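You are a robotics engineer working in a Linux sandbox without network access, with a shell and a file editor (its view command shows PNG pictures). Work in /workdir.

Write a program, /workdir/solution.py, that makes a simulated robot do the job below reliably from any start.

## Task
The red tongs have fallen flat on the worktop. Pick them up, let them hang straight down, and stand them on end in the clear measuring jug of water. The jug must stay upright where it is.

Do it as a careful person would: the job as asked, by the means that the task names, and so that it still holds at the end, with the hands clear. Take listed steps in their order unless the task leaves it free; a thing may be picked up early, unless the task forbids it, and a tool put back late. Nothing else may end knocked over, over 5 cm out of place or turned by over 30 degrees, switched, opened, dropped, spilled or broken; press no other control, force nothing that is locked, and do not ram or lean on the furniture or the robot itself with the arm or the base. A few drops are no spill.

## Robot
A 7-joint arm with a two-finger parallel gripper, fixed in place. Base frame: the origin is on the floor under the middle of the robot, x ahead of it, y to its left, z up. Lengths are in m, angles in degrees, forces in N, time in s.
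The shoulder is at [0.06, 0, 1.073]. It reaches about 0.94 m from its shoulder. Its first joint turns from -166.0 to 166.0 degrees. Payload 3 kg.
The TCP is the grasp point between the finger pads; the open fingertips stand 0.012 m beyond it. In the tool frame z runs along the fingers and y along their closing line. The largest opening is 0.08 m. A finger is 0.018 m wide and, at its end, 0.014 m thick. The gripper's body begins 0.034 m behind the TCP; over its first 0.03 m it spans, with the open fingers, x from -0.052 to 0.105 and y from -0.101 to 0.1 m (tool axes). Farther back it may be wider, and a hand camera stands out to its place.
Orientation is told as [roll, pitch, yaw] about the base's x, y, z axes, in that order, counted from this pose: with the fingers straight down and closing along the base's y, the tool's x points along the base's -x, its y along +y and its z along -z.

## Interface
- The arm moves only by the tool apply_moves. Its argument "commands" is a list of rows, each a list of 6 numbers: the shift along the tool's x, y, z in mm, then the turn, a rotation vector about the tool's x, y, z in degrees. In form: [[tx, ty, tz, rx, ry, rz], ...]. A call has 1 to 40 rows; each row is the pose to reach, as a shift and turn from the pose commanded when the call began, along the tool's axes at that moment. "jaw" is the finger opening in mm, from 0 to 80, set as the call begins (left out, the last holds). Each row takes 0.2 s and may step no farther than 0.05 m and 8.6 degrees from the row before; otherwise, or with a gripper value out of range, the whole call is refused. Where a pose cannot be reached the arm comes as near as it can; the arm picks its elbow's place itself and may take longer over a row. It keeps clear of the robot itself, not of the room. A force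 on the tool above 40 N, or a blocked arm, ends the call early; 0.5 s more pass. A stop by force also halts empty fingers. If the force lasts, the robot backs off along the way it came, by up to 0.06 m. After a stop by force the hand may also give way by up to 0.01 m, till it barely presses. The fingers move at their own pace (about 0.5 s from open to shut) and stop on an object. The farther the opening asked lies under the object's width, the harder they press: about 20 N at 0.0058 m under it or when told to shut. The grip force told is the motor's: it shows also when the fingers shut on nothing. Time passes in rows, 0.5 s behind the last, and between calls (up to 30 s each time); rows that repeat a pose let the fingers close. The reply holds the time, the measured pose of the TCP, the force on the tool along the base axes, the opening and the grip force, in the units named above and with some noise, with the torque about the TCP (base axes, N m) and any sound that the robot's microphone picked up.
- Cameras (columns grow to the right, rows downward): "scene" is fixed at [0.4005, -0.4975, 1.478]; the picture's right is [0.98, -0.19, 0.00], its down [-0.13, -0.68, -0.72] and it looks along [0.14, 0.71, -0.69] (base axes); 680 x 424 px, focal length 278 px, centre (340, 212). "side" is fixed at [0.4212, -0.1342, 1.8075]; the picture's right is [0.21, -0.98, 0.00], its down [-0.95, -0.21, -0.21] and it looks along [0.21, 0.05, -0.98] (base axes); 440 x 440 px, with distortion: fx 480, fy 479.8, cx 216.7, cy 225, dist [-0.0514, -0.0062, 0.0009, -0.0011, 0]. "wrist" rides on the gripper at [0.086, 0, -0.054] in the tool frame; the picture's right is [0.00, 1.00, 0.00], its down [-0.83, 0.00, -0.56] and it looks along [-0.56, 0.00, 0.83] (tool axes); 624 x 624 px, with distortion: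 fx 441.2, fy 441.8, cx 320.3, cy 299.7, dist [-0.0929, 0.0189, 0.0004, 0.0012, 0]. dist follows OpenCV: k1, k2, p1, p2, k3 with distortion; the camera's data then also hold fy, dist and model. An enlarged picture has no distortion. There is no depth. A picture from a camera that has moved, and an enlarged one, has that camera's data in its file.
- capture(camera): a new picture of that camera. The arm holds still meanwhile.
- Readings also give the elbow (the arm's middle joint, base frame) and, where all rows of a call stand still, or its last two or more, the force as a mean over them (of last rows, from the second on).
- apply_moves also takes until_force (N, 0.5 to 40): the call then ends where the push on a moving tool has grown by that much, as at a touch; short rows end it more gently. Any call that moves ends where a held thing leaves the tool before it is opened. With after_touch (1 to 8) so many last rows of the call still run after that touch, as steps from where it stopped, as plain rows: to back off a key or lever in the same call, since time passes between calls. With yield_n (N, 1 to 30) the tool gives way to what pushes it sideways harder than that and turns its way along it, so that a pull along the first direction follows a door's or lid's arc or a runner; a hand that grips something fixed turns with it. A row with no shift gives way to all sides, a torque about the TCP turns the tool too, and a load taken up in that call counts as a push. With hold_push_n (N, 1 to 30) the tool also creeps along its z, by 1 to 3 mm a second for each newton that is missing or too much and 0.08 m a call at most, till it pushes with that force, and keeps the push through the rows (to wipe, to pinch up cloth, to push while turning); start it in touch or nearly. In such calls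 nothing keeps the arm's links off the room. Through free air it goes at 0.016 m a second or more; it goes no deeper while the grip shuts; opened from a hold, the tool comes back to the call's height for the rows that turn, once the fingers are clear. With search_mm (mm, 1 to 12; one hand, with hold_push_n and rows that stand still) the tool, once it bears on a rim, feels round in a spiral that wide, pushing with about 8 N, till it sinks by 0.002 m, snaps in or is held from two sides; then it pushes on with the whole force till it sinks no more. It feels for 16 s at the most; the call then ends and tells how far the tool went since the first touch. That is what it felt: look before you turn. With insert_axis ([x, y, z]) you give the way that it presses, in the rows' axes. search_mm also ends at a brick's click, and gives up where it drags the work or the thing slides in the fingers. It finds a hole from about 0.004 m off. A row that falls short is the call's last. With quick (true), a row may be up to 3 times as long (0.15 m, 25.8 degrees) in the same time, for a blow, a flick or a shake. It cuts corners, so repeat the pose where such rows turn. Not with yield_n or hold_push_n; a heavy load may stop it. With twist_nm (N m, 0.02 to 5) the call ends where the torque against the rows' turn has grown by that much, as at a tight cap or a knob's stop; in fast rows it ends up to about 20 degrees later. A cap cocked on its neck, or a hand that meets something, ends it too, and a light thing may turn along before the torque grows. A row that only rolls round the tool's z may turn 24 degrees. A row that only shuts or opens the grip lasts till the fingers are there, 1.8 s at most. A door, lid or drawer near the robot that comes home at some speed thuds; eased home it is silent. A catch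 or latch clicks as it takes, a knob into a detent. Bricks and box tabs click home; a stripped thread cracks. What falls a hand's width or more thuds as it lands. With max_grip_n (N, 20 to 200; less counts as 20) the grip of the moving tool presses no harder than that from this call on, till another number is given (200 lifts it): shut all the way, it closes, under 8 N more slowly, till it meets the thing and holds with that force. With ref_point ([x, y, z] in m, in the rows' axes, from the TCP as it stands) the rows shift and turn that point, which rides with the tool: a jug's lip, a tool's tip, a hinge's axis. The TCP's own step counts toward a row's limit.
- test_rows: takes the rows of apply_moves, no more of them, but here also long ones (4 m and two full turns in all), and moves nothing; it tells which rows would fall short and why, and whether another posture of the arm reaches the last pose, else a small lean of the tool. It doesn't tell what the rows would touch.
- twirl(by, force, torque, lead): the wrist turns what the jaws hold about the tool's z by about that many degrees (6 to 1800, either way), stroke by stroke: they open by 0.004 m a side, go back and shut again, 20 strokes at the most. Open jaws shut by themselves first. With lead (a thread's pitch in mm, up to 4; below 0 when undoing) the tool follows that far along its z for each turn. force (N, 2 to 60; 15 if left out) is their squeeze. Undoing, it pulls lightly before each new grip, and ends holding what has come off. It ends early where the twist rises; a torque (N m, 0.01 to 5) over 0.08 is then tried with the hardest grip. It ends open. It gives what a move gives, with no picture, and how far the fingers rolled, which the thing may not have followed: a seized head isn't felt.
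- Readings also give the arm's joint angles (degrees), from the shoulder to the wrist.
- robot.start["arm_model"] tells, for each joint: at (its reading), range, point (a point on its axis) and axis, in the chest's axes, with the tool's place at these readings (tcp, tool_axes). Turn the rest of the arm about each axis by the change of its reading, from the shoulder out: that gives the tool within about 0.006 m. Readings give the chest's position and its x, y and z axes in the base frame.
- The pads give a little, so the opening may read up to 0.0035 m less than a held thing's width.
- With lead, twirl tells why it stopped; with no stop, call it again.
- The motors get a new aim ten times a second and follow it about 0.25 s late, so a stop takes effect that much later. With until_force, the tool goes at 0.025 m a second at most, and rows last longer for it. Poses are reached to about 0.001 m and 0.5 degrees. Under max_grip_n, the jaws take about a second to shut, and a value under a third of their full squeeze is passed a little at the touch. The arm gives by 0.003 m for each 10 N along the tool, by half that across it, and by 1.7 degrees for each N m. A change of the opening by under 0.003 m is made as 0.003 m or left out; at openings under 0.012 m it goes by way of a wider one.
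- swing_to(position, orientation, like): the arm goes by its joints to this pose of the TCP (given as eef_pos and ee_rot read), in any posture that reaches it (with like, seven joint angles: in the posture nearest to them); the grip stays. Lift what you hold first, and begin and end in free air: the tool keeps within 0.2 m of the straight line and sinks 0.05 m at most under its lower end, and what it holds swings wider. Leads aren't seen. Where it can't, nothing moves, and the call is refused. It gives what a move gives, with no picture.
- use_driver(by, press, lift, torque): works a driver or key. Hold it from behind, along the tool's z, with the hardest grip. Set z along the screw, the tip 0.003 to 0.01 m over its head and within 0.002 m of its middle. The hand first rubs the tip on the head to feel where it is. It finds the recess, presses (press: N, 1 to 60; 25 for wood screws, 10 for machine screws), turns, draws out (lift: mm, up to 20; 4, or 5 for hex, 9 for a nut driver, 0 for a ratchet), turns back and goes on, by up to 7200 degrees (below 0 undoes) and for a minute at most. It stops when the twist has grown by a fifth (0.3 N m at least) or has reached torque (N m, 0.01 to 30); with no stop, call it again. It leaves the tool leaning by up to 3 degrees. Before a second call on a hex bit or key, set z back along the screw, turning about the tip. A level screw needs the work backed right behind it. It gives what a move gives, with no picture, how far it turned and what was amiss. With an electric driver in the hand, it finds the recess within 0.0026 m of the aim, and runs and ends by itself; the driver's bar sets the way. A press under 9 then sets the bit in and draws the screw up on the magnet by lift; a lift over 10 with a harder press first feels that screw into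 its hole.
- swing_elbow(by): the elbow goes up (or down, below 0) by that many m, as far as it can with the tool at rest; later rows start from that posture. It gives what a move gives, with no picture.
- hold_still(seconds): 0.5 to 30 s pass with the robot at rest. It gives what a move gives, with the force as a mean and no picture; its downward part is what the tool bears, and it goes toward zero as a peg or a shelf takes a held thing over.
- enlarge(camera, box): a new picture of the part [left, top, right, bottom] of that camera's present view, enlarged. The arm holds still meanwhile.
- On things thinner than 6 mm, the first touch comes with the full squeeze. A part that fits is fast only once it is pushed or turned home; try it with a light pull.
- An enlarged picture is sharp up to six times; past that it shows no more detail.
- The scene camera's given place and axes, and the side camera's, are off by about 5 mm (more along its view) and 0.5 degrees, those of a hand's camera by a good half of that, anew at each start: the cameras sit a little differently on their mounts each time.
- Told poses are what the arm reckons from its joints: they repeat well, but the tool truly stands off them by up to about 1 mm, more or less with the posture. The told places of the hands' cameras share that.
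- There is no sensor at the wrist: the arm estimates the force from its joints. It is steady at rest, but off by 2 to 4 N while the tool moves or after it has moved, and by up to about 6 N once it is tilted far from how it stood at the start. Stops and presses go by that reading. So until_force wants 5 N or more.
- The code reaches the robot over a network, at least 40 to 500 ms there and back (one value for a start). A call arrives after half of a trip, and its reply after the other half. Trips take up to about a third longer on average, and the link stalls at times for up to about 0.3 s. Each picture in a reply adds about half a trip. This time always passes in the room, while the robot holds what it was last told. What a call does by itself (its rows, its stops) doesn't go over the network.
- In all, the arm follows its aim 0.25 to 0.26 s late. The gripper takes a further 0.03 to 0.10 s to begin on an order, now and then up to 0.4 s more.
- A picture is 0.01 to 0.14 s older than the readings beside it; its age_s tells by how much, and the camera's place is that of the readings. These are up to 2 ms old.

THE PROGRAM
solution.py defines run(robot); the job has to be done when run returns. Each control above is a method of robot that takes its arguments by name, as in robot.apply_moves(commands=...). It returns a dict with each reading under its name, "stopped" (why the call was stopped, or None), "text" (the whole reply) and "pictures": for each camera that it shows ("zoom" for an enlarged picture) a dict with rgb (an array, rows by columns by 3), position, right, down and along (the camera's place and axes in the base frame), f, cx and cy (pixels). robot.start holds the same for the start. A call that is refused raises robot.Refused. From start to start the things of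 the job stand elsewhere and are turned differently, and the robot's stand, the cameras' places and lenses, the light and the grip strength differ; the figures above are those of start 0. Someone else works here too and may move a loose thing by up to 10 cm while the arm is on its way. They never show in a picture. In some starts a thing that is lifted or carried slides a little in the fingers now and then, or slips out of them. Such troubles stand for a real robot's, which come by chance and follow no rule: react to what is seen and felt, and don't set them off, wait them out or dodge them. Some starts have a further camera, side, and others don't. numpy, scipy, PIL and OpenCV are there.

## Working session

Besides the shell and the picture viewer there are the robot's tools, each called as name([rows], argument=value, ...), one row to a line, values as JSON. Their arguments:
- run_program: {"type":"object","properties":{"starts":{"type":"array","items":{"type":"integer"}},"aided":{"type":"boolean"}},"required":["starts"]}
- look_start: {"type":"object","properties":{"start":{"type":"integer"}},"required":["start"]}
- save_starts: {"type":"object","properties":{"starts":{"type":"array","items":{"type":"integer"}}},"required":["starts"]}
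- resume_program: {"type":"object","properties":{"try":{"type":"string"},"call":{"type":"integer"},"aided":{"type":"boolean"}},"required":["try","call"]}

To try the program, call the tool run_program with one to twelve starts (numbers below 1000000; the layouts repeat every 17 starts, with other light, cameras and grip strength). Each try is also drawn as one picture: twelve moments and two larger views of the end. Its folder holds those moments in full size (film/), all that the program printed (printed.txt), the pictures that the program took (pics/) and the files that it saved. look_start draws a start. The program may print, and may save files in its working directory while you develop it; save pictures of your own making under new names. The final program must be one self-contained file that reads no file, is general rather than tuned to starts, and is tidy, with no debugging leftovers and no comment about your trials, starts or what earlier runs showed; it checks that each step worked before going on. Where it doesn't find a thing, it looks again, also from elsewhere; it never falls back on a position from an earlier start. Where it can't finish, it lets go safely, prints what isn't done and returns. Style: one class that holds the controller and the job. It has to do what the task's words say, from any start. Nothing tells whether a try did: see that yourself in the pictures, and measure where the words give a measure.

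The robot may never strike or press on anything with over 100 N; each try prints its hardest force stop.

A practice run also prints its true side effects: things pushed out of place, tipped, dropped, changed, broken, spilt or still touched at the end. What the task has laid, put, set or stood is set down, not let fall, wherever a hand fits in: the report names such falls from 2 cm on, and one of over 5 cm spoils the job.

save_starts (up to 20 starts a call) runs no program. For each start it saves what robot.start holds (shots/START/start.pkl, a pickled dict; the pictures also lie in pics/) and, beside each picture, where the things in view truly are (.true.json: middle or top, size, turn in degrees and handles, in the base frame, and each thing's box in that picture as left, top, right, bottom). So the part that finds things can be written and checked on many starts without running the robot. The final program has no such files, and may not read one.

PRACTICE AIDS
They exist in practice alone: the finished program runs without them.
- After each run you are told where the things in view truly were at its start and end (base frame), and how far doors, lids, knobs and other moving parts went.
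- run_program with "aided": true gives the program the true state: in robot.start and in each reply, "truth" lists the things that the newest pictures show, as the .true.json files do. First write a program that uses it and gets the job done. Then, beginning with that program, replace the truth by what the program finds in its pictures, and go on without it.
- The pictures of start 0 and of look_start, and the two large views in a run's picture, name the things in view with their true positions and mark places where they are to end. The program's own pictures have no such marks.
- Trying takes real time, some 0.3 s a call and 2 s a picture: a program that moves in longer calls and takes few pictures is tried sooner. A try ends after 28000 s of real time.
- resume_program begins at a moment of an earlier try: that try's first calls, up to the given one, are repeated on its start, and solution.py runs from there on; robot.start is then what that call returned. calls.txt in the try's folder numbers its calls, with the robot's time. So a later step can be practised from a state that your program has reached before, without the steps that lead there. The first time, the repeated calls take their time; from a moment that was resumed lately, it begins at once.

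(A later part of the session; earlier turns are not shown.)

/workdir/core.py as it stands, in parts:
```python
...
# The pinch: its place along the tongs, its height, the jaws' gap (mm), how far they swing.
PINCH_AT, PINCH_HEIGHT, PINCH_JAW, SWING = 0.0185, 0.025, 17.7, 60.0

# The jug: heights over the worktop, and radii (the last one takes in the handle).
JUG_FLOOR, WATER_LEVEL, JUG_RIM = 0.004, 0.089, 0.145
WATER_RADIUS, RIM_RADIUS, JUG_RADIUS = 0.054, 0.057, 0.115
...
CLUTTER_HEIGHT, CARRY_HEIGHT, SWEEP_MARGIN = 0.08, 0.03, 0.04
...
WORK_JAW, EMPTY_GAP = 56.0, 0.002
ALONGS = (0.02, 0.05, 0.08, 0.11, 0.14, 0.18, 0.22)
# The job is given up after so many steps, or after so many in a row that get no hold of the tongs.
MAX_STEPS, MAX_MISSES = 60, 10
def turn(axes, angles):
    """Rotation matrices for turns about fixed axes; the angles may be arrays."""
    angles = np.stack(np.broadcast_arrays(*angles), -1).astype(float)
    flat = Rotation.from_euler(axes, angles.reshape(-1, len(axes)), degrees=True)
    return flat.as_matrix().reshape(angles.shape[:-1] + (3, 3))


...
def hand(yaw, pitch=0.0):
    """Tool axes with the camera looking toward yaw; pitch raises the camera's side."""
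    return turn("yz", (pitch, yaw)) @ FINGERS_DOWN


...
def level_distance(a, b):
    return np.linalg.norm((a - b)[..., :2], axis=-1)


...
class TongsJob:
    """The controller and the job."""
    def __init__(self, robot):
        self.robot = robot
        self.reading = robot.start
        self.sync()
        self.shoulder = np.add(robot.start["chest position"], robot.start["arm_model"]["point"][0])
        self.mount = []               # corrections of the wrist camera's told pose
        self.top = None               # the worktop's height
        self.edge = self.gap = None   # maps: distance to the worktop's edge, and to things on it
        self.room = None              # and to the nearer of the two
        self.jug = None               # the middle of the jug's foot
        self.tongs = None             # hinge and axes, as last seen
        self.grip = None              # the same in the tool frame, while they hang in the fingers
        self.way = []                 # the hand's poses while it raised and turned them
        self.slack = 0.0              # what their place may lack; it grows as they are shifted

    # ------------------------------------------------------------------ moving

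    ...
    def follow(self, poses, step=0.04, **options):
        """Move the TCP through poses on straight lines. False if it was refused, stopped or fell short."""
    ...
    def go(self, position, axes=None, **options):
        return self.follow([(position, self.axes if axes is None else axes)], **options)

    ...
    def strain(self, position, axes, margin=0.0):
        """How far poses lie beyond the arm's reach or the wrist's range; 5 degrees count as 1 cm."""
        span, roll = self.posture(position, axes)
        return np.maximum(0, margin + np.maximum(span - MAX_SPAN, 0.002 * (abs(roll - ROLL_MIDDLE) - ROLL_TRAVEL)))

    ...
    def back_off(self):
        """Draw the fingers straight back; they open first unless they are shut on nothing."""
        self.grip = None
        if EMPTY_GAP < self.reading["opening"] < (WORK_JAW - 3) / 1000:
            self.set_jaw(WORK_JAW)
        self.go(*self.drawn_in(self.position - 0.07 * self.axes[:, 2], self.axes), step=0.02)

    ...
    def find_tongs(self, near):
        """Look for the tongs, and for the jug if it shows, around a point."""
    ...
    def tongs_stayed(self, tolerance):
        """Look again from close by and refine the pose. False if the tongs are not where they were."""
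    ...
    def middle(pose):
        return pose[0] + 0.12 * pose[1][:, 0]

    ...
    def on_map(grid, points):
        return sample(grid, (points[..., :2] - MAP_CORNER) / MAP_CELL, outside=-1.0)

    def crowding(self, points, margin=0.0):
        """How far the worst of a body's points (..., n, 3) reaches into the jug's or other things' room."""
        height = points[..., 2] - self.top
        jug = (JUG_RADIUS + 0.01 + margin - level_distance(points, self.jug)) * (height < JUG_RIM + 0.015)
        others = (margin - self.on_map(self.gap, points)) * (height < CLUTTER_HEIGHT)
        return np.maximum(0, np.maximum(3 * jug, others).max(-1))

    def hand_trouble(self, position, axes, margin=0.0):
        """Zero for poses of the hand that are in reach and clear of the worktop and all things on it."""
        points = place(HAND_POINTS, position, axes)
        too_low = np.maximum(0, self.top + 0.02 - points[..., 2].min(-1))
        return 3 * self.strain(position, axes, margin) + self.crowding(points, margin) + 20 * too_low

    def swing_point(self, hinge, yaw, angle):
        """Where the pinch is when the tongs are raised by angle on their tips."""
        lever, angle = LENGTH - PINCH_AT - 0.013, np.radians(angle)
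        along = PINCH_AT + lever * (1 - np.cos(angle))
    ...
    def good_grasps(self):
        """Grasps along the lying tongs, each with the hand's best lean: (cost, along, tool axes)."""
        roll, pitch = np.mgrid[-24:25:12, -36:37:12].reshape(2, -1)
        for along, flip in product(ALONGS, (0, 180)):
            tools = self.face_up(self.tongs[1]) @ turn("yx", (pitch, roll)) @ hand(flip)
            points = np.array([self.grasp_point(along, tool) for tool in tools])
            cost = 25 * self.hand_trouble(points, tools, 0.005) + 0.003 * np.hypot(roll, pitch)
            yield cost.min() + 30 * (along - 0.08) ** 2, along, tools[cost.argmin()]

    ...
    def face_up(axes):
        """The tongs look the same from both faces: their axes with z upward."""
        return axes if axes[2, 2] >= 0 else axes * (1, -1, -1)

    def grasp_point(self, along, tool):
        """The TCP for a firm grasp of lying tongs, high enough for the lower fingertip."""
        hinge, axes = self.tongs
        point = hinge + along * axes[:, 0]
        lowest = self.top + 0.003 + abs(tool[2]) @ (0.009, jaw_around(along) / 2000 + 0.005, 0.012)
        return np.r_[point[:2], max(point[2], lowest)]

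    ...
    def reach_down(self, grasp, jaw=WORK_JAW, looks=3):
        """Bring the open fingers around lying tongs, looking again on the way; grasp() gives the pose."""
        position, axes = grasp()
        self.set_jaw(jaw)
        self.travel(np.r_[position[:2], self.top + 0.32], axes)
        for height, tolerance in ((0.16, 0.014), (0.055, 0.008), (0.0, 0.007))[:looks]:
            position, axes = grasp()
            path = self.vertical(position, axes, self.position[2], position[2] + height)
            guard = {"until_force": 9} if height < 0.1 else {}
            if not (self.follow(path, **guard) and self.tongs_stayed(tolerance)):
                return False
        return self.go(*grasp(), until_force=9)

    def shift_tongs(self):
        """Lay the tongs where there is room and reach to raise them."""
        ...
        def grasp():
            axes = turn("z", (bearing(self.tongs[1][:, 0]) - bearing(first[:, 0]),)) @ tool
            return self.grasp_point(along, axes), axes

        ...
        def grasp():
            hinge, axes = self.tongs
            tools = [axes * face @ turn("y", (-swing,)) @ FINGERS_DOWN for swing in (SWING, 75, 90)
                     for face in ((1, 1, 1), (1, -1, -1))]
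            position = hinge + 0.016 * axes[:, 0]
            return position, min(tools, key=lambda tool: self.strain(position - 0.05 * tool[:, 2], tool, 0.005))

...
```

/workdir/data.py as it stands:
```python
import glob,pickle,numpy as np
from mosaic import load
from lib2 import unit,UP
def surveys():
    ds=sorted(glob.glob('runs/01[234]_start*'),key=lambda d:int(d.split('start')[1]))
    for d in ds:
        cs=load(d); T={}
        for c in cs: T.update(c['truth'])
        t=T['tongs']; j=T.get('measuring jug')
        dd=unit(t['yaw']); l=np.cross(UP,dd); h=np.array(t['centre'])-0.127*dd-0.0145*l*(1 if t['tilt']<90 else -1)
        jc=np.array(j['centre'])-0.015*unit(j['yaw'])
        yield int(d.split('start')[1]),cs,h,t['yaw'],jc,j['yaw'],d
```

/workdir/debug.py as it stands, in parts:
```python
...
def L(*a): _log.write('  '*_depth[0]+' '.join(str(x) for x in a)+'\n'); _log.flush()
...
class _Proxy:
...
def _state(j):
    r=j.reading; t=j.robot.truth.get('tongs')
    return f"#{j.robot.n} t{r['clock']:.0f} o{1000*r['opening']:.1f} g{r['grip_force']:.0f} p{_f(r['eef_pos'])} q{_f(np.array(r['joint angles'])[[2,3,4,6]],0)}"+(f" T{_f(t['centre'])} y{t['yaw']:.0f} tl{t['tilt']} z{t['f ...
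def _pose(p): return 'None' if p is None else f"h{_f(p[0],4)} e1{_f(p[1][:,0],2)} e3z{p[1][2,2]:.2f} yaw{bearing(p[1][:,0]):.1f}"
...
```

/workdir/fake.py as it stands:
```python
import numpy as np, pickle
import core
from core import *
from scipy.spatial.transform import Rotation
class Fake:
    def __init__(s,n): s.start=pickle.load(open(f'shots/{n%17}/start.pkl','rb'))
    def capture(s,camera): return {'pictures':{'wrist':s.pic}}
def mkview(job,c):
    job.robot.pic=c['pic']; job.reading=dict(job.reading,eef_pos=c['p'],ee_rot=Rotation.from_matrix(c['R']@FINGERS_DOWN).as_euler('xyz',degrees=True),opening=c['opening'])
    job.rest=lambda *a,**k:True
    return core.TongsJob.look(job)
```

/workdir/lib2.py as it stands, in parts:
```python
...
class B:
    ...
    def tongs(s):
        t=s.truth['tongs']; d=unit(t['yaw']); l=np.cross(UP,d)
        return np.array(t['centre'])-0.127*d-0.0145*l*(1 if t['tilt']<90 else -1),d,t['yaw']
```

```bash
cd /workdir; cat debug.py; echo ------; cat drop.py; echo ------; cat t15.py; echo ------; cat sm.py; ls runs | tail -30
```

```text
# ---- development logging
import pickle, time, traceback
_log=open('log.txt','w'); _views=[]; _depth=[0]
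def L(*a): _log.write('  '*_depth[0]+' '.join(str(x) for x in a)+'\n'); _log.flush()
def _f(x,n=3): return '['+' '.join(f'{v:.{n}f}' for v in np.ravel(x))+']'
class _Proxy:
    def __init__(s,r): s._r=r; s.start={'arm_model':{'point':[[0.06,0,0]]},'chest position':[0,0,1.073],**r.start}; s.Refused=r.Refused; s.truth={}; s.n=0; s.note(r.start)
    def note(s,r):
        for t in r.get('truth') or []:
            if 'centre' in t and t['name'] in('tongs','measuring jug'):
                o=s.truth.get(t['name'])
                if o and t['name']!='tongs' and np.linalg.norm(np.subtract(o['centre'],t['centre']))>0.0015: L('!!JUG moved',o['centre'],t['centre'],t['tilt'])
                s.truth[t['name']]=t
    def __getattr__(s,k):
        f=getattr(s._r,k)
        def g(**kw):
            s.n+=1
            try: r=f(**kw)
            except s.Refused as e: L('!!REFUSED',k,e); raise
            s.note(r)
            if r.get('stopped'): L('!!STOP',s.n,k,r['stopped'][:90],_f(r['eef_pos']),'F',_f(r['contact_force'],1),'o',r['opening'],kw.get('until_force'))
            return r
        return g
def _state(j):
    r=j.reading; t=j.robot.truth.get('tongs')
    return f"#{j.robot.n} t{r['clock']:.0f} o{1000*r['opening']:.1f} g{r['grip_force']:.0f} p{_f(r['eef_pos'])} q{_f(np.array(r['joint angles'])[[2,3,4,6]],0)}"+(f" T{_f(t['centre'])} y{t['yaw']:.0f} tl{t['tilt']} z{t['foot_top_z'][0]}" if t else '')
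def _pose(p): return 'None' if p is None else f"h{_f(p[0],4)} e1{_f(p[1][:,0],2)} e3z{p[1][2,2]:.2f} yaw{bearing(p[1][:,0]):.1f}"
def _wrap(name,extra=None):
    f=getattr(TongsJob,name)
    def g(j,*a,**k):
        _depth[0]+=1
        try: r=f(j,*a,**k)
        finally: _depth[0]-=1
        L(name,r if isinstance(r,(bool,np.bool_,type(None))) else '',extra(j,r) if extra else '',_state(j)); return r
    setattr(TongsJob,name,g)
def _grip(j,r):
    if j.grip is None: return ''
    h,A=j.grip; return f"a{np.degrees(np.arctan2(A[2,0],-A[0,0])):.1f} s{-1000*h@A[:,0]:.1f} off{-1000*h@A[:,2]:.1f} y{1000*h[1]:.1f} side{np.degrees(A[1,0]):.1f} tips{_f(j.tips())} tilt{np.degrees(np.arccos(min(1,-j.held()[1][2,0]))):.1f}"
_wrap('survey',lambda j,r:f"top{j.top} jug{j.jug}")
for n in('find_tongs','tongs_stayed'): _wrap(n,lambda j,r:_pose(j.tongs))
_wrap('measure_grip',_grip); _wrap('over_jug',lambda j,r:_f(j.jug))
_wrap('plan_shift',lambda j,r:f"along{r[0]} tz{r[1][2,2]:.2f} to{_f(r[2])} spin{r[3]:.0f} lift{r[4]}")
for n in('reach_down','shift_tongs','raise_tongs','bring_near','hang_straight','carry_to','lower_into_jug','stand_in_jug','let_go','back_off','topple','take_upright','lay_down','lift_clear'):
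    if hasattr(TongsJob,n): _wrap(n)
_sjaw=TongsJob.set_jaw
def _sj2(j,mm):
    _sjaw(j,mm)
    if mm==PINCH_JAW: L('pinch',_state(j))
TongsJob.set_jaw=_sj2
_fit=fit_tongs
def fit_tongs(*a):
    r=_fit(*a); L(f'fit {r[3]:.2f} sp{r[2]:.1f} e1z{r[1][2,0]:.2f} e3z{r[1][2,2]:.2f}'); return r
_spot=TongsJob.spot_jug
def _sj(j,*a):
    r=_spot(j,*a)
    if r[1]>0.45 or a[2]<0.2: L('jug?',_f(r[0][:2]),round(float(r[1]),2))
    return r
TongsJob.spot_jug=_sj
_follow=TongsJob.follow
def _fo(j,poses,*a,**k):
    r=_follow(j,poses,*a,**k)
    if not r and not j.reading['stopped']: L('!!SHORT',_f(poses[-1][0]),_state(j),j.reading['joint angles'],[l for l in j.reading['text'].split('\n') if 'reach' in l])
    return r
TongsJob.follow=_fo
_look=TongsJob.look
def _lk(j):
    v=_look(j); _views.append(dict(n=j.robot.n,reading={k:j.reading[k] for k in('eef_pos','ee_rot','opening','grip_force')},mount=list(j.mount),top=j.top,jug=j.jug,truth=dict(j.robot.truth)))
    pickle.dump(_views,open('views.pkl','wb')); return v
TongsJob.look=_lk
def run(robot):
    try: TongsJob(_Proxy(robot)).run()
    except Exception: L(traceback.format_exc()); raise
------

# ---- forced drops (development only)
import os
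SCEN=int.from_bytes(os.urandom(2),'big')%len(SCENS); SCEN=SCENS[SCEN]; L('SCEN',SCEN)
_done=[False]
def _drop(j):
    _done[0]=True; L('DROP',SCEN,_state(j)); j.rest(3,jaw=34.0); j.rest(4,jaw=0.0)
_oj=TongsJob.over_jug
def _oj2(j,tol):
    r=_oj(j,tol)
    if not _done[0] and ((SCEN=='in' and tol==0.025) or (SCEN=='above' and tol==0.012)): _drop(j); return False
    return r
TongsJob.over_jug=_oj2
_ct=TongsJob.carry_to
def _ct2(j,p):
    if not _done[0] and SCEN in('rim','out'):
        d=(j.tips()-p)*(1,1,0); d/=np.linalg.norm(d)
        if _ct(j,p+d*{'rim':0.052,'out':0.085}[SCEN]): _drop(j)
        return False
    if not _done[0] and SCEN=='stand':
        j.go(j.position-0.032*UP,step=0.002,until_force=5); _done[0]=True; j.let_go(); j.back_off(); j.set_jaw(0); return False
    if not _done[0] and SCEN=='lay':
        _done[0]=True; j.lay_down(); j.back_off(); j.set_jaw(0); return False
    return _ct(j,p)
TongsJob.carry_to=_ct2
_gp=TongsJob.good_places
def _gp2(j):
    if SCEN=='near' and not _done[0]:
        rng=np.random.default_rng(); n=60
        spin=rng.uniform(-170,170,n); yaw=bearing(j.tongs[1][:,0])+spin
        m=j.jug+rng.uniform(0.12,0.19,n)[:,None]*heading(rng.uniform(0,360,n))+HALF_THICK*UP; h=m-0.12*heading(yaw)
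        P=place(TONGS_POINTS,h,turn('z',(yaw,)))
        c=100*np.maximum(0,0.01-j.on_map(j.room,P).min(-1))+100*np.maximum(0,0.1-level_distance(P,j.jug).min(-1))+10*level_distance(m,j.jug)
        return spin,h,c
    return _gp(j)
TongsJob.good_places=_gp2
_st=TongsJob.shift_tongs
def _st2(j):
    s=j.slack; _st(j)
    if SCEN=='near' and j.slack>s: _done[0]=True
TongsJob.shift_tongs=_st2
------
# hand clearance to the true jug for the planner's grasp, for tongs that toppled from beside the jug
from data import *
from fake import *
import sys,core
from collections import Counter
rng=np.random.default_rng(int(sys.argv[1])); N=int(sys.argv[2]); verbose=len(sys.argv)>3
DT=np.array([(x,s*arm_offset(max(x,0),OPEN),0) for x in np.linspace(-.02,.26,15) for s in(1,-1)])
DH=np.array([(x,y,z) for x in(-.032,0,.032) for y in np.linspace(-.1,.1,11) for z in(-.037,-.06,-.09)]+[(.07,0,-.04),(.1,.025,-.04),(.1,-.025,-.04),(.1,.025,-.08),(.1,-.025,-.08)]
  +[(.045*np.cos(a),.045*np.sin(a),z) for a in np.arange(0,6.28,.5) for z in(-.11,-.15)])
res=[];AL=[]
import os
if 'AL' in os.environ: core.ALONGS=eval(os.environ['AL'])
for n,top,room,edge,gap,jug,h,yaw,jy in pickle.load(open('maps.pkl','rb')):
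    job=TongsJob(Fake(n)); job.top,job.room,job.edge,job.gap,job.jug=top,room,edge,gap,jug
    def jd(P):
        P=P[P[:,2]<top+0.15]
        if not len(P): return 1
        q=(P-jug)[:,:2]; u=heading(jy)[:2]; t=np.clip(q@u,0,0.095); hd=np.linalg.norm(q-t[:,None]*u,axis=1)-0.009
        return min((np.hypot(*q.T)-0.06).min(),hd[P[:,2]<top+0.135].min(initial=1))
    k=0
    while k<N:
        tips=jug+rng.uniform(0.09,0.26)*heading(rng.uniform(0,360)); y=rng.uniform(0,360)
        hh=tips-LENGTH*heading(y); hh[2]=top+.015; A=turn('z',(y,)); P=place(DT,hh,A); m=hh+0.12*A[:,0]
        if jd(P)<0.002 or job.on_map(gap,P).min()<-0.005 or job.on_map(edge,m[None])[0]<0.03 or job.on_map(edge,tips[None])[0]<0.08 or level_distance(tips,job.shoulder)>0.82 or level_distance(m,jug)>0.24: continue
        k+=1; job.tongs=hh,A; job.slack=0
        if job.swing_trouble(hh,y)<=0.002: continue
        _,along,tool=min(job.good_grasps(),key=lambda g:g[0]); lift=0; st=job.grasp_point(along,tool)
        c=min(jd(place(DH,st+z*UP,tool)) for z in(0,.03,.06,.09)); s=float(job.strain(st,tool))
        res.append((c,s)); AL.append((round(float(along),2),lift,int(round(np.degrees(np.arccos(min(1,-tool[2,2])))))))
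        if verbose and (c<0 or s>0.012): print(n,f'dj {level_distance(m,jug):.2f} r {level_distance(m,job.shoulder):.2f} clear0 {jd(P):.3f} hand {c:.3f} strain {s:.3f}',AL[-1])
r=np.array(res); print(len(r),'touch',(r[:,0]<0).sum(),'deep',(r[:,0]<-0.01).sum(),'strain',(r[:,1]>0.012).sum(),'either',((r[:,0]<0)|(r[:,1]>0.012)).sum())
print([sorted(Counter(a[i] for a in AL).items()) for i in range(3)])
------
import sys,glob,re
for d in sorted(glob.glob(f'runs/{sys.argv[1]}_start*'),key=lambda d:int(d.split('start')[1])):
    L=open(d+'/log.txt').read().split('\n'); out=[]
    for l in L:
        w=l.split()
        if not w: continue
        n=re.search(r'#(\d+)',l); n=n.group(1) if n else ''
        if w[0] in('shift_tongs','topple','lay_down'): out.append(w[0][:5]+'#'+n)
        elif w[0] in('survey',): out.append('survey'+w[1][0])
        elif w[0] in('raise_tongs','take_upright','stand_in_jug'): out.append(w[0][:5]+w[1][0]+'#'+n)
        elif w[0] in('find_tongs','measure_grip','bring_near','hang_straight','carry_to','lower_into_jug','over_jug','reach_down') and w[1]!='True': out.append(f'{w[0][:7]}{w[1][0]}#{n}')
        elif w[0].startswith('!!'):
            if 'as much as was asked' in l and l.rstrip().endswith(' 5'): continue
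            out.append(w[0]+(w[1]+('(left)' if 'left the tool' in l else '(force)' if 'force' in l else '(?)') if w[0]=='!!STOP' else n))
        elif w[0]=='Traceback': out.append('CRASH')
    hs=[re.search(r'tilt([\d.]+)',L[i-1]) for i,l in enumerate(L) if l.strip().startswith('hang_straight True')]
    last=[l for l in L if l.startswith('find_tongs')]
    tl=re.search(r'tl(\d+)',last[-1]) if last else None; e=re.search(r'e1\[(.*?)\]',last[-1]) if last else None
    import math
    print(d.split('start')[1],' '.join(out),'| hang',[h.group(1) for h in hs if h],'tl',tl and abs(int(tl.group(1))-90),'seen',e and round(math.degrees(math.asin(min(1,math.hypot(*map(float,e.group(1).split()[:2])))))))
040_start248
040_start249
040_start250
040_start251
041_start1000
041_start10009
041_start11010
041_start12011
041_start2001
041_start3002
041_start4003
041_start5004
041_start6005
041_start7006
041_start8007
041_start9008
042_start5004
043_start17000
043_start17001
043_start17002
043_start17003
043_start17004
043_start17005
043_start17006
043_start17007
043_start17008
043_start17009
043_start17010
043_start17011
044_start17000
```

```bash
cd /workdir; grep -h -A12 "plan_shift" runs/04[0-2]*/log.txt runs/03[5-9]*/log.txt 2>/dev/null | grep -E "plan_shift" | awk '{print $2,$3}' | sort | uniq -c; cat runs/044_start17000/log.txt | grep -v "^ *fit" | cut -c1-230 | head -40
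```

```text
      4 along0.02 tz-1.00
      2 along0.05 tz-0.91
      1 along0.05 tz-0.92
      2 along0.05 tz-0.98
      1 along0.05 tz-0.99
      4 along0.05 tz-1.00
      1 along0.08 tz-0.92
      1 along0.08 tz-0.93
      1 along0.08 tz-0.94
      5 along0.08 tz-0.98
      4 along0.08 tz-0.99
     75 along0.08 tz-1.00
      1 along0.11 tz-0.99
      1 along0.11 tz-1.00
      1 along0.14 tz-0.97
      1 along0.14 tz-1.00
  jug? [0.618 -0.287] 0.53
  jug? [0.618 -0.286] 0.77
    jug? [0.580 -0.110] 0.28
    jug? [0.616 -0.286] 0.62
  find_tongs True h[0.8294 -0.3897 0.9158] e1[0.01 1.00 0.01] e3z1.00 yaw89.2 #33 t475 o79.6 g0 p[0.710 -0.348 1.287] q[1 80 -0 -180] T[0.815 -0.263 0.915] y89 tl0 z0.9
survey True top0.900921427690915 jug[ 0.61565096 -0.28622212  0.90092143] #33 t475 o79.6 g0 p[0.710 -0.348 1.287] q[1 80 -0 -180] T[0.815 -0.263 0.915] y89 tl0 z0.9
  plan_shift  along0.11 tz-0.91 to[0.811 -0.143 0.916] spin20 lift0.185 #33 t475 o79.6 g0 p[0.710 -0.348 1.287] q[1 80 -0 -180] T[0.815 -0.263 0.915] y89 tl0 z0.9
    tongs_stayed True h[0.8290 -0.3917 0.9158] e1[0.01 1.00 0.01] e3z1.00 yaw89.2 #39 t488 o68.5 g0 p[0.831 -0.279 1.091] q[1 66 1 -110] T[0.815 -0.263 0.915] y89 tl0 z0.9
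    !!JUG moved [0.632, -0.286, 0.972] [0.629, -0.286, 0.972] 0
    !!STOP 40 apply_moves stopped in row 4: the force on the tool changed by as much as was asked; the commanded pos [0.831 -0.281 1.010] F [-0.4 2.2 0.3] o 0.0685 9
  reach_down False  #40 t494 o68.5 g0 p[0.831 -0.281 1.010] q[1 72 1 -110] T[0.815 -0.263 0.915] y89 tl0 z0.9
shift_tongs None  #40 t494 o68.5 g0 p[0.831 -0.281 1.010] q[1 72 1 -110] T[0.815 -0.263 0.915] y89 tl0 z0.9
back_off None  #41 t495 o68.5 g0 p[0.804 -0.273 1.074] q[2 79 1 -110] T[0.815 -0.263 0.915] y89 tl0 z0.9
  jug? [0.614 -0.286] 0.63
  jug? [0.576 -0.112] 0.27
find_tongs True h[0.8292 -0.3899 0.9158] e1[0.01 1.00 0.01] e3z1.00 yaw89.2 #49 t506 o68.5 g0 p[0.786 -0.134 1.289] q[15 80 -6 -177] T[0.815 -0.263 0.915] y89 tl0 z0.9
  plan_shift  along0.08 tz-0.91 to[0.810 -0.143 0.916] spin20 lift0.185 #49 t506 o68.5 g0 p[0.786 -0.134 1.289] q[15 80 -6 -177] T[0.815 -0.263 0.915] y89 tl0 z0.9
    tongs_stayed True h[0.8288 -0.3915 0.9158] e1[0.02 1.00 0.01] e3z1.00 yaw89.1 #55 t518 o62.6 g0 p[0.830 -0.309 1.090] q[2 61 0 -112] T[0.815 -0.263 0.915] y89 tl0 z0.9
    !!STOP 56 apply_moves stopped in row 4: the force on the tool changed by as much as was asked; the commanded pos [0.830 -0.312 0.995] F [-0.2 1.1 -0.5] o 0.0626 9
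  reach_down False  #56 t524 o62.6 g0 p[0.830 -0.312 0.995] q[3 69 0 -112] T[0.815 -0.263 0.915] y89 tl0 z0.9
shift_tongs None  #56 t524 o62.6 g0 p[0.830 -0.312 0.995] q[3 69 0 -112] T[0.815 -0.263 0.915] y89 tl0 z0.9
back_off None  #57 t525 o62.6 g0 p[0.803 -0.303 1.059] q[3 76 0 -112] T[0.815 -0.263 0.915] y89 tl0 z0.9
  jug? [0.614 -0.286] 0.62
  jug? [0.580 -0.112] 0.27
find_tongs True h[0.8291 -0.3895 0.9171] e1[0.01 1.00 0.01] e3z1.00 yaw89.2 #65 t536 o62.6 g0 p[0.784 -0.133 1.288] q[17 80 -6 -177] T[0.815 -0.263 0.915] y89 tl0 z0.9
  plan_shift  along0.08 tz-0.91 to[0.810 -0.143 0.916] spin20 lift0.185 #65 t536 o62.6 g0 p[0.784 -0.133 1.288] q[17 80 -6 -177] T[0.815 -0.263 0.915] y89 tl0 z0.9
    tongs_stayed True h[0.8267 -0.3882 0.9171] e1[0.02 1.00 0.01] e3z1.00 yaw89.1 #71 t552 o62.6 g0 p[0.830 -0.309 1.090] q[-1 61 3 68] T[0.815 -0.263 0.915] y89 tl0 z0.9
    !!JUG moved [0.628, -0.285, 0.972] [0.624, -0.285, 0.972] 0
    tongs_stayed True h[0.8273 -0.3877 0.9171] e1[0.01 1.00 0.01] e3z1.00 yaw89.2 #74 t559 o62.6 g0 p[0.829 -0.308 0.986] q[-2 70 4 67] T[0.815 -0.263 0.915] y89 tl0 z0.9
    !!JUG moved [0.624, -0.285, 0.972] [0.616, -0.284, 0.973] 0
    !!SHORT [0.828 -0.308 0.930] #75 t563 o62.6 g0 p[0.831 -0.308 0.940] q[-2 72 5 66] T[0.815 -0.263 0.915] y89 tl0 z0.9 [-20.7, 49.1, -1.7, 71.8, 4.6, 34.5, 66.3] []
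  reach_down False  #75 t563 o62.6 g0 p[0.831 -0.308 0.940] q[-2 72 5 66] T[0.815 -0.263 0.915] y89 tl0 z0.9
shift_tongs None  #75 t563 o62.6 g0 p[0.831 -0.308 0.940] q[-2 72 5 66] T[0.815 -0.263 0.915] y89 tl0 z0.9
  !!JUG moved [0.616, -0.284, 0.973] [0.602, -0.279, 0.972] 0
back_off None  #76 t565 o62.6 g0 p[0.803 -0.298 0.994] q[-2 81 5 66] T[0.815 -0.263 0.915] y89 tl0 z0.9
  jug? [0.586 -0.280] 0.47
  jug? [0.578 -0.110] 0.27
find_tongs True h[0.8295 -0.3897 0.9162] e1[0.01 1.00 0.01] e3z1.00 yaw89.2 #84 t580 o62.6 g0 p[0.783 -0.130 1.287] q[18 80 -6 -176] T[0.815 -0.263 0.915] y89 tl0 z0.9
  plan_shift  along0.08 tz-0.91 to[0.811 -0.143 0.916] spin20 lift0.185 #84 t580 o62.6 g0 p[0.783 -0.130 1.287] q[18 80 -6 -176] T[0.815 -0.263 0.915] y89 tl0 z0.9
    tongs_stayed True h[0.8268 -0.3889 0.9162] e1[0.02 1.00 0.01] e3z1.00 yaw89.1 #90 t596 o62.6 g0 p[0.831 -0.309 1.090] q[-3 61 5 67] T[0.815 -0.263 0.915] y89 tl0 z0.9
```

```bash
cd /workdir; python - <<'E'
s=open('core.py').read()
s=s.replace("""        too_low = np.maximum(0, self.top + 0.02 - points[..., 2].min(-1))
        return 3 * self.strain(position, axes, margin) + self.crowding(points, margin) + 20 * too_low
""","""        too_low = np.maximum(0, self.top + 0.02 - points[..., 2].min(-1))
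        too_far = self.strain(position, axes, -0.004)
        blocked = sum(np.linalg.norm(position - spot, axis=-1) < 0.045 for spot in self.blocked)
        return (3 * self.strain(position, axes, margin) + self.crowding(points, margin)
                + 20 * (too_low + too_far) + 0.02 * blocked)
""")
s=s.replace("""        self.slack = 0.0              # what their place may lack; it grows as they are shifted
""","""        self.slack = 0.0              # what their place may lack; it grows as they are shifted
        self.blocked = []             # places that the hand failed to get down to
""")
s=s.replace("""            if not (self.follow(path, **guard) and self.tongs_stayed(tolerance)):
                return False
        return self.go(*grasp(), until_force=9)
""","""            if not self.follow(path, **guard):
                self.blocked.append(position)
                return False
            if not self.tongs_stayed(tolerance):
                return False
        return self.go(*grasp(), until_force=9)
""")
s=s.replace("""ALONGS = (0.02, 0.05, 0.08, 0.11, 0.14, 0.18, 0.22)
""","")
s=s.replace("""PINCH_AT, PINCH_HEIGHT, PINCH_JAW, SWING = 0.0185, 0.025, 17.7, 60.0
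""","""PINCH_AT, PINCH_HEIGHT, PINCH_JAW, SWING = 0.0185, 0.025, 17.7, 60.0
# The places along the tongs where they may be gripped to shift them.
GRASP_PLACES = (0.02, 0.05, 0.08, 0.11, 0.14, 0.18, 0.22)
""")
s=s.replace("product(ALONGS,","product(GRASP_PLACES,")
open('core.py','w').write(s)
E
sed -i 's/core.ALONGS/core.GRASP_PLACES/' t15.py
python t15.py 1 30; AL="(0.02,0.05,0.08,0.11,0.14)" python t15.py 1 30; AL="(0.0,0.02,0.05,0.08,0.11,0.14,0.18,0.22,0.24)" python t15.py 1 30 v
```

```text
510 touch 27 deep 15 strain 0 either 27
[[(0.02, 124), (0.05, 73), (0.08, 144), (0.11, 20), (0.14, 13), (0.18, 20), (0.22, 116)], [(0, 510)], [(0, 179), (12, 63), (17, 96), (24, 42), (27, 37), (36, 93)]]
510 touch 62 deep 37 strain 7 either 67
[[(0.02, 141), (0.05, 73), (0.08, 154), (0.11, 41), (0.14, 101)], [(0, 510)], [(0, 169), (12, 61), (17, 87), (24, 58), (27, 23), (33, 1), (36, 103), (38, 5), (42, 3)]]
4 dj 0.16 r 0.88 clear0 0.006 hand -0.055 strain 0.000 (0.24, 0, 12)
4 dj 0.12 r 0.84 clear0 0.009 hand -0.008 strain 0.003 (0.24, 0, 36)
4 dj 0.19 r 0.89 clear0 0.046 hand -0.011 strain 0.000 (0.24, 0, 17)
5 dj 0.13 r 0.83 clear0 0.038 hand -0.001 strain 0.000 (0.24, 0, 17)
5 dj 0.13 r 0.82 clear0 0.021 hand -0.039 strain 0.000 (0.18, 0, 17)
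6 dj 0.15 r 0.86 clear0 0.015 hand -0.009 strain 0.000 (0.11, 0, 27)
6 dj 0.20 r 0.92 clear0 0.027 hand -0.031 strain 0.000 (0.24, 0, 27)
7 dj 0.17 r 0.90 clear0 0.056 hand -0.003 strain 0.000 (0.24, 0, 36)
7 dj 0.12 r 0.86 clear0 0.016 hand -0.008 strain 0.000 (0.24, 0, 36)
7 dj 0.17 r 0.91 clear0 0.016 hand -0.040 strain 0.000 (0.24, 0, 27)
8 dj 0.12 r 0.94 clear0 0.005 hand -0.025 strain 0.000 (0.24, 0, 36)
8 dj 0.16 r 0.91 clear0 0.015 hand -0.005 strain 0.000 (0.18, 0, 27)
8 dj 0.14 r 0.90 clear0 0.003 hand -0.024 strain 0.000 (0.18, 0, 27)
9 dj 0.16 r 0.86 clear0 0.033 hand -0.025 strain 0.000 (0.22, 0, 17)
9 dj 0.20 r 0.89 clear0 0.028 hand -0.000 strain 0.000 (0.24, 0, 17)
9 dj 0.20 r 0.86 clear0 0.032 hand -0.009 strain 0.000 (0.24, 0, 24)
9 dj 0.18 r 0.88 clear0 0.035 hand -0.002 strain 0.000 (0.22, 0, 12)
9 dj 0.18 r 0.86 clear0 0.012 hand -0.007 strain 0.000 (0.24, 0, 24)
9 dj 0.14 r 0.85 clear0 0.027 hand -0.036 strain 0.000 (0.18, 0, 27)
10 dj 0.22 r 0.93 clear0 0.034 hand -0.012 strain 0.004 (0.18, 0, 36)
10 dj 0.13 r 0.84 clear0 0.019 hand -0.008 strain 0.000 (0.11, 0, 24)
12 dj 0.21 r 0.92 clear0 0.018 hand -0.005 strain 0.000 (0.18, 0, 27)
14 dj 0.11 r 0.87 clear0 0.004 hand -0.058 strain 0.000 (0.18, 0, 17)
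510 touch 23 deep 11 strain 0 either 23
[[(0.0, 90), (0.02, 39), (0.05, 73), (0.08, 144), (0.11, 19), (0.14, 11), (0.18, 14), (0.22, 38), (0.24, 82)], [(0, 510)], [(0, 184), (12, 76), (17, 96), (24, 47), (27, 26), (36, 81)]]
```

```bash
cd /workdir; cp core.py core_try.py; python - <<'E'
s=open('core.py').read()
s=s.replace("""        jug = (JUG_RADIUS + 0.01 + margin - level_distance(points, self.jug)) * (height < JUG_RIM + 0.015)
        others = (margin - self.on_map(self.gap, points)) * (height < CLUTTER_HEIGHT)
        return np.maximum(0, np.maximum(3 * jug, others).max(-1))
""","""        distance = level_distance(points, self.jug) - 0.01 - margin
        jug = np.maximum(3 * (JUG_RADIUS - distance), 0.15 + 20 * (RIM_RADIUS - distance)) * (height < JUG_RIM + 0.015)
        others = (margin - self.on_map(self.gap, points)) * (height < CLUTTER_HEIGHT)
        return np.maximum(0, np.maximum(jug, others).max(-1))
""")
open('core.py','w').write(s)
E
python t15.py 1 30 v;  AL="(0.0,0.02,0.05,0.08,0.11,0.14,0.18,0.22,0.24)" python t15.py 1 30
```

```text
0 dj 0.09 r 0.69 clear0 0.008 hand -0.009 strain 0.004 (0.22, 0, 24)
4 dj 0.16 r 0.88 clear0 0.006 hand 0.001 strain 0.020 (0.11, 0, 27)
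4 dj 0.12 r 0.84 clear0 0.009 hand -0.015 strain 0.005 (0.22, 0, 36)
4 dj 0.15 r 0.88 clear0 0.049 hand -0.003 strain 0.000 (0.22, 0, 38)
4 dj 0.19 r 0.89 clear0 0.046 hand -0.011 strain 0.000 (0.22, 0, 27)
4 dj 0.11 r 0.83 clear0 0.025 hand -0.005 strain 0.000 (0.22, 0, 36)
5 dj 0.13 r 0.82 clear0 0.021 hand 0.017 strain 0.015 (0.05, 0, 27)
6 dj 0.20 r 0.92 clear0 0.027 hand -0.004 strain 0.005 (0.14, 0, 38)
7 dj 0.17 r 0.90 clear0 0.056 hand -0.001 strain 0.000 (0.22, 0, 38)
7 dj 0.12 r 0.86 clear0 0.016 hand -0.053 strain 0.000 (0.18, 0, 24)
7 dj 0.17 r 0.91 clear0 0.016 hand -0.038 strain 0.000 (0.22, 0, 27)
8 dj 0.12 r 0.94 clear0 0.005 hand -0.053 strain 0.000 (0.18, 0, 38)
8 dj 0.14 r 0.90 clear0 0.003 hand -0.011 strain 0.001 (0.18, 0, 27)
9 dj 0.16 r 0.86 clear0 0.033 hand -0.012 strain 0.002 (0.22, 0, 27)
9 dj 0.20 r 0.89 clear0 0.028 hand -0.008 strain 0.000 (0.22, 0, 17)
9 dj 0.20 r 0.86 clear0 0.032 hand -0.005 strain 0.000 (0.14, 0, 27)
9 dj 0.18 r 0.88 clear0 0.035 hand -0.002 strain 0.000 (0.22, 0, 12)
9 dj 0.14 r 0.85 clear0 0.027 hand -0.036 strain 0.000 (0.18, 0, 27)
10 dj 0.22 r 0.93 clear0 0.034 hand -0.002 strain 0.009 (0.18, 0, 27)
11 dj 0.10 r 0.51 clear0 0.023 hand -0.001 strain 0.000 (0.22, 0, 27)
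14 dj 0.11 r 0.87 clear0 0.004 hand -0.045 strain 0.000 (0.18, 0, 27)
510 touch 19 deep 9 strain 2 either 21
[[(0.02, 124), (0.05, 75), (0.08, 146), (0.11, 20), (0.14, 13), (0.18, 14), (0.22, 118)], [(0, 510)], [(0, 179), (12, 62), (17, 90), (24, 41), (27, 41), (33, 2), (36, 91), (38, 4)]]
510 touch 14 deep 6 strain 2 either 16
[[(0.0, 90), (0.02, 39), (0.05, 75), (0.08, 145), (0.11, 19), (0.14, 12), (0.18, 9), (0.22, 38), (0.24, 83)], [(0, 510)], [(0, 184), (12, 75), (17, 91), (24, 47), (27, 30), (33, 3), (36, 78), (38, 2)]]
```

```bash
cd /workdir; cp core_try.py core.py; cat > force.py <<'E'

# ---- forced grasp places (development only)
import os
_r=np.random.default_rng()
_AL=float(_r.choice(ALS)); _PI=float(_r.choice(PIS)); L('FORCE',_AL,_PI)
_gg=TongsJob.good_grasps; _first=[True]
def _gg2(j):
    if not _first[0]:
        yield from _gg(j); return
    for flip in(0,180):
        for sgn in(1,-1):
            tool=j.face_up(j.tongs[1])@turn('yx',(sgn*_PI,0))@hand(flip)
            yield 25*float(j.hand_trouble(j.grasp_point(_AL,tool),tool,0.005)),_AL,tool
TongsJob.good_grasps=_gg2
_ns=TongsJob.next_step
def _ns2(j):
    if _first[0]:
        j.way=[]; j.shift_tongs(); _first[0]=False; near=j.middle(j.tongs); L('EXPECT',_pose(j.tongs)); j.back_off(); j.find_tongs(near); raise SystemError('end')
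    return _ns(j)
TongsJob.next_step=_ns2
_f3=TongsJob.follow
def _f4(j,poses,*a,**k):
    r=_f3(j,poses,*a,**k)
    if k.get('step') in(0.02,0.005) or k.get('jaw')==0: L('   mv',k,r,_state(j))
    return r
TongsJob.follow=_f4
def run(robot):
    try: TongsJob(_Proxy(robot)).run()
    except SystemError: pass
    except Exception: L(traceback.format_exc()); raise
E
(cat core.py debug.py; echo "ALS=[0.18,0.22,0.24,0.0];PIS=[0,36]"; cat force.py) > solution.py; python -c "import ast;ast.parse(open('solution.py').read())"
```

```text
(no output)
```

run_program(starts=[103,104,105,106,107,108,109,110,111,112,113,114], aided=true)

```text
start 103: the program ran to its end; ended at 94 s after 58 calls; force stops 0; side effects: none; picture: runs/045_start103/film.png
truly, at the start (base frame, m): tongs middle [0.158, 0.72, 0.915], turned -45.0 degrees; measuring jug top [0.611, 0.477, 0.904], turned 26.0 degrees
truly, at the end (base frame, m): tongs middle [0.355, 0.465, 0.915], turned -105.0 degrees
truly, parts that move: kitchen scale tare button slides from 0 (shut) to 2 (open) mm: -0 at the start, -0 to -0 on the way, -0 at the end; dial turns from 0 (shut) to 355 (open) degrees: 0 at the start, 0 to 0 on the way, 0 at the end

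start 104: the program ran to its end; ended at 87 s after 46 calls; force stops 0; side effects: none; picture: runs/045_start104/film.png
truly, at the start (base frame, m): tongs middle [0.642, 0.253, 0.915], turned -45.0 degrees
truly, at the end (base frame, m): tongs middle [0.703, 0.186, 0.915], turned -55.0 degrees
truly, parts that move: kitchen scale tare button slides from 0 (shut) to 2 (open) mm: -0 at the start, -0 to -0 on the way, -0 at the end

start 105: the program ran to its end; ended at 82 s after 47 calls; force stops 0; side effects: none; picture: runs/045_start105/film.png
truly, at the start (base frame, m): tongs middle [0.757, 0.138, 0.915], turned 91.0 degrees
truly, at the end (base frame, m): tongs middle [0.79, 0.056, 0.915], turned 106.0 degrees; measuring jug middle [0.698, -0.152, 0.972], turned -125.0 degrees; pepper bowl middle [0.937, 0.142, 0.937], turned -90.0 degrees
truly, parts that move: kitchen scale tare button slides from 0 (shut) to 2 (open) mm: -0 at the start, -0 to -0 on the way, -0 at the end

start 106: the program ran to its end; ended at 92 s after 57 calls; force stops 0; side effects: none; picture: runs/045_start106/film.png
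truly, at the start (base frame, m): tongs middle [0.686, 0.157, 0.915], turned -146.0 degrees
truly, at the end (base frame, m): tongs middle [0.69, 0.167, 0.915], turned 123.0 degrees; measuring jug middle [0.765, -0.18, 0.972], turned -112.0 degrees
truly, parts that move: kitchen scale tare button slides from 0 (shut) to 2 (open) mm: -0 at the start, -0 to -0 on the way, -0 at the end; right middle cupboard door turns from 0 (shut) to 108 (open) degrees: 0 at the start, 0 to 0 on the way, 0 at the end

start 107: the program ran to its end; ended at 92 s after 57 calls; force stops 0; side effects: none; picture: runs/045_start107/film.png
truly, at the start (base frame, m): tongs middle [0.023, 0.67, 0.915], turned -33.0 degrees; measuring jug middle [0.493, 0.547, 0.972], turned 175.0 degrees
truly, at the end (base frame, m): tongs middle [0.163, 0.644, 0.915], turned 178.0 degrees
truly, parts that move: kitchen scale tare button slides from 0 (shut) to 2 (open) mm: -0 at the start, -0 to -0 on the way, -0 at the end; dial turns from 0 (shut) to 355 (open) degrees: 0 at the start, 0 to 0 on the way, 0 at the end

start 108: the program ran to its end; ended at 81 s after 47 calls; force stops 0; side effects: none; picture: runs/045_start108/film.png
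truly, at the start (base frame, m): tongs middle [0.726, 0.074, 0.915], turned -156.0 degrees
truly, at the end (base frame, m): tongs middle [0.736, 0.001, 0.915], turned 179.0 degrees

start 109: the program ran to its end; ended at 80 s after 50 calls; force stops 0; side effects: none; picture: runs/045_start109/film.png
truly, at the start (base frame, m): tongs middle [0.725, 0.27, 0.915], turned -89.0 degrees; measuring jug middle [0.747, -0.288, 0.972], turned -124.0 degrees
truly, at the end (base frame, m): tongs middle [0.725, 0.27, 0.915], turned -89.0 degrees

start 110: the program ran to its end; ended at 112 s after 60 calls; force stops 0; side effects: none; picture: runs/045_start110/film.png
truly, at the start (base frame, m): tongs middle [0.717, 0.23, 0.915], turned -177.0 degrees
truly, at the end (base frame, m): tongs middle [0.706, 0.248, 0.915], turned 94.0 degrees

start 111: the program ran to its end; ended at 128 s after 59 calls; force stops 0; side effects: none; picture: runs/045_start111/film.png
truly, at the start (base frame, m): tongs middle [0.796, 0.29, 0.915], turned -75.0 degrees; measuring jug top [0.773, -0.118, 0.904], turned -80.0 degrees
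truly, at the end (base frame, m): tongs middle [0.665, 0.217, 0.915], turned 104.0 degrees; measuring jug middle [0.776, -0.133, 0.972], turned -80.0 degrees
truly, parts that move: right middle cupboard door turns from 0 (shut) to 108 (open) degrees: 0 at the start, 0 to 0 on the way, 0 at the end

start 112: the program ran to its end; ended at 70 s after 47 calls; force stops 0; side effects: none; picture: runs/045_start112/film.png
truly, at the start (base frame, m): tongs middle [0.269, 0.476, 0.915], turned -80.0 degrees; pepper bowl middle [0.385, 0.657, 0.937], turned -45.0 degrees; stock cube middle [0.335, 0.696, 0.923], turned -45.0 degrees; red pepper half middle [0.305, 0.751, 0.934], turned -42.0 degrees; oil bowl middle [0.467, 0.688, 0.937], turned -45.0 degrees; paprika bowl middle [0.381, 0.745, 0.937], turned -45.0 degrees; measuring jug middle [0.593, 0.45, 0.972], turned -127.0 degrees; chopping board middle [0.352, 0.777, 0.909], turned -33.0 degrees; salt bowl middle [0.46, 0.781, 0.937], turned -45.0 degrees; spring onion middle [0.295, 0.832, 0.922], turned -107.0 degrees; spring onion middle [0.276, 0.834, 0.922], turned -114.0 degrees; spring onion middle [0.257, 0.848, 0.923], turned -117.0 degrees
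truly, at the end (base frame, m): tongs middle [0.198, 0.516, 0.915], turned -54.0 degrees
truly, parts that move: kitchen scale tare button slides from 0 (shut) to 2 (open) mm: -0 at the start, -0 to -0 on the way, -0 at the end; dial turns from 0 (shut) to 355 (open) degrees: 0 at the start, 0 to 0 on the way, 0 at the end

start 113: the program ran to its end; ended at 96 s after 60 calls; force stops 0; side effects: none; picture: runs/045_start113/film.png
truly, at the start (base frame, m): tongs middle [0.665, 0.122, 0.915], turned 135.0 degrees; measuring jug middle [0.62, -0.183, 0.972], turned 42.0 degrees
truly, at the end (base frame, m): tongs middle [0.665, 0.124, 0.915], turned 124.0 degrees; measuring jug middle [0.62, -0.183, 0.972], turned 42.0 degrees
truly, parts that move: kitchen scale tare button slides from 0 (shut) to 2 (open) mm: -0 at the start, -0 to -0 on the way, -0 at the end; right middle cupboard door turns from 0 (shut) to 108 (open) degrees: 0 at the start, 0 to 0 on the way, 0 at the end

start 114: the program ran to its end; ended at 102 s after 62 calls; force stops 0; side effects: none; picture: runs/045_start114/film.png
truly, at the start (base frame, m): tongs middle [0.663, 0.109, 0.915], turned 117.0 degrees; measuring jug middle [0.802, -0.211, 0.972], turned -141.0 degrees; kitchen scale tare button middle [0.758, -0.481, 0.919], slid to -0.0 (shut 0.0, open 0.002)
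truly, at the end (base frame, m): tongs middle [0.705, 0.136, 0.915], turned 97.0 degrees; measuring jug middle [0.802, -0.211, 0.972], turned -141.0 degrees
truly, parts that move: kitchen scale tare button slides from 0 (shut) to 2 (open) mm: -0 at the start, -0 to -0 on the way, -0 at the end; right middle cupboard door turns from 0 (shut) to 108 (open) degrees: 0 at the start, 0 to 0 on the way, 0 at the end
```

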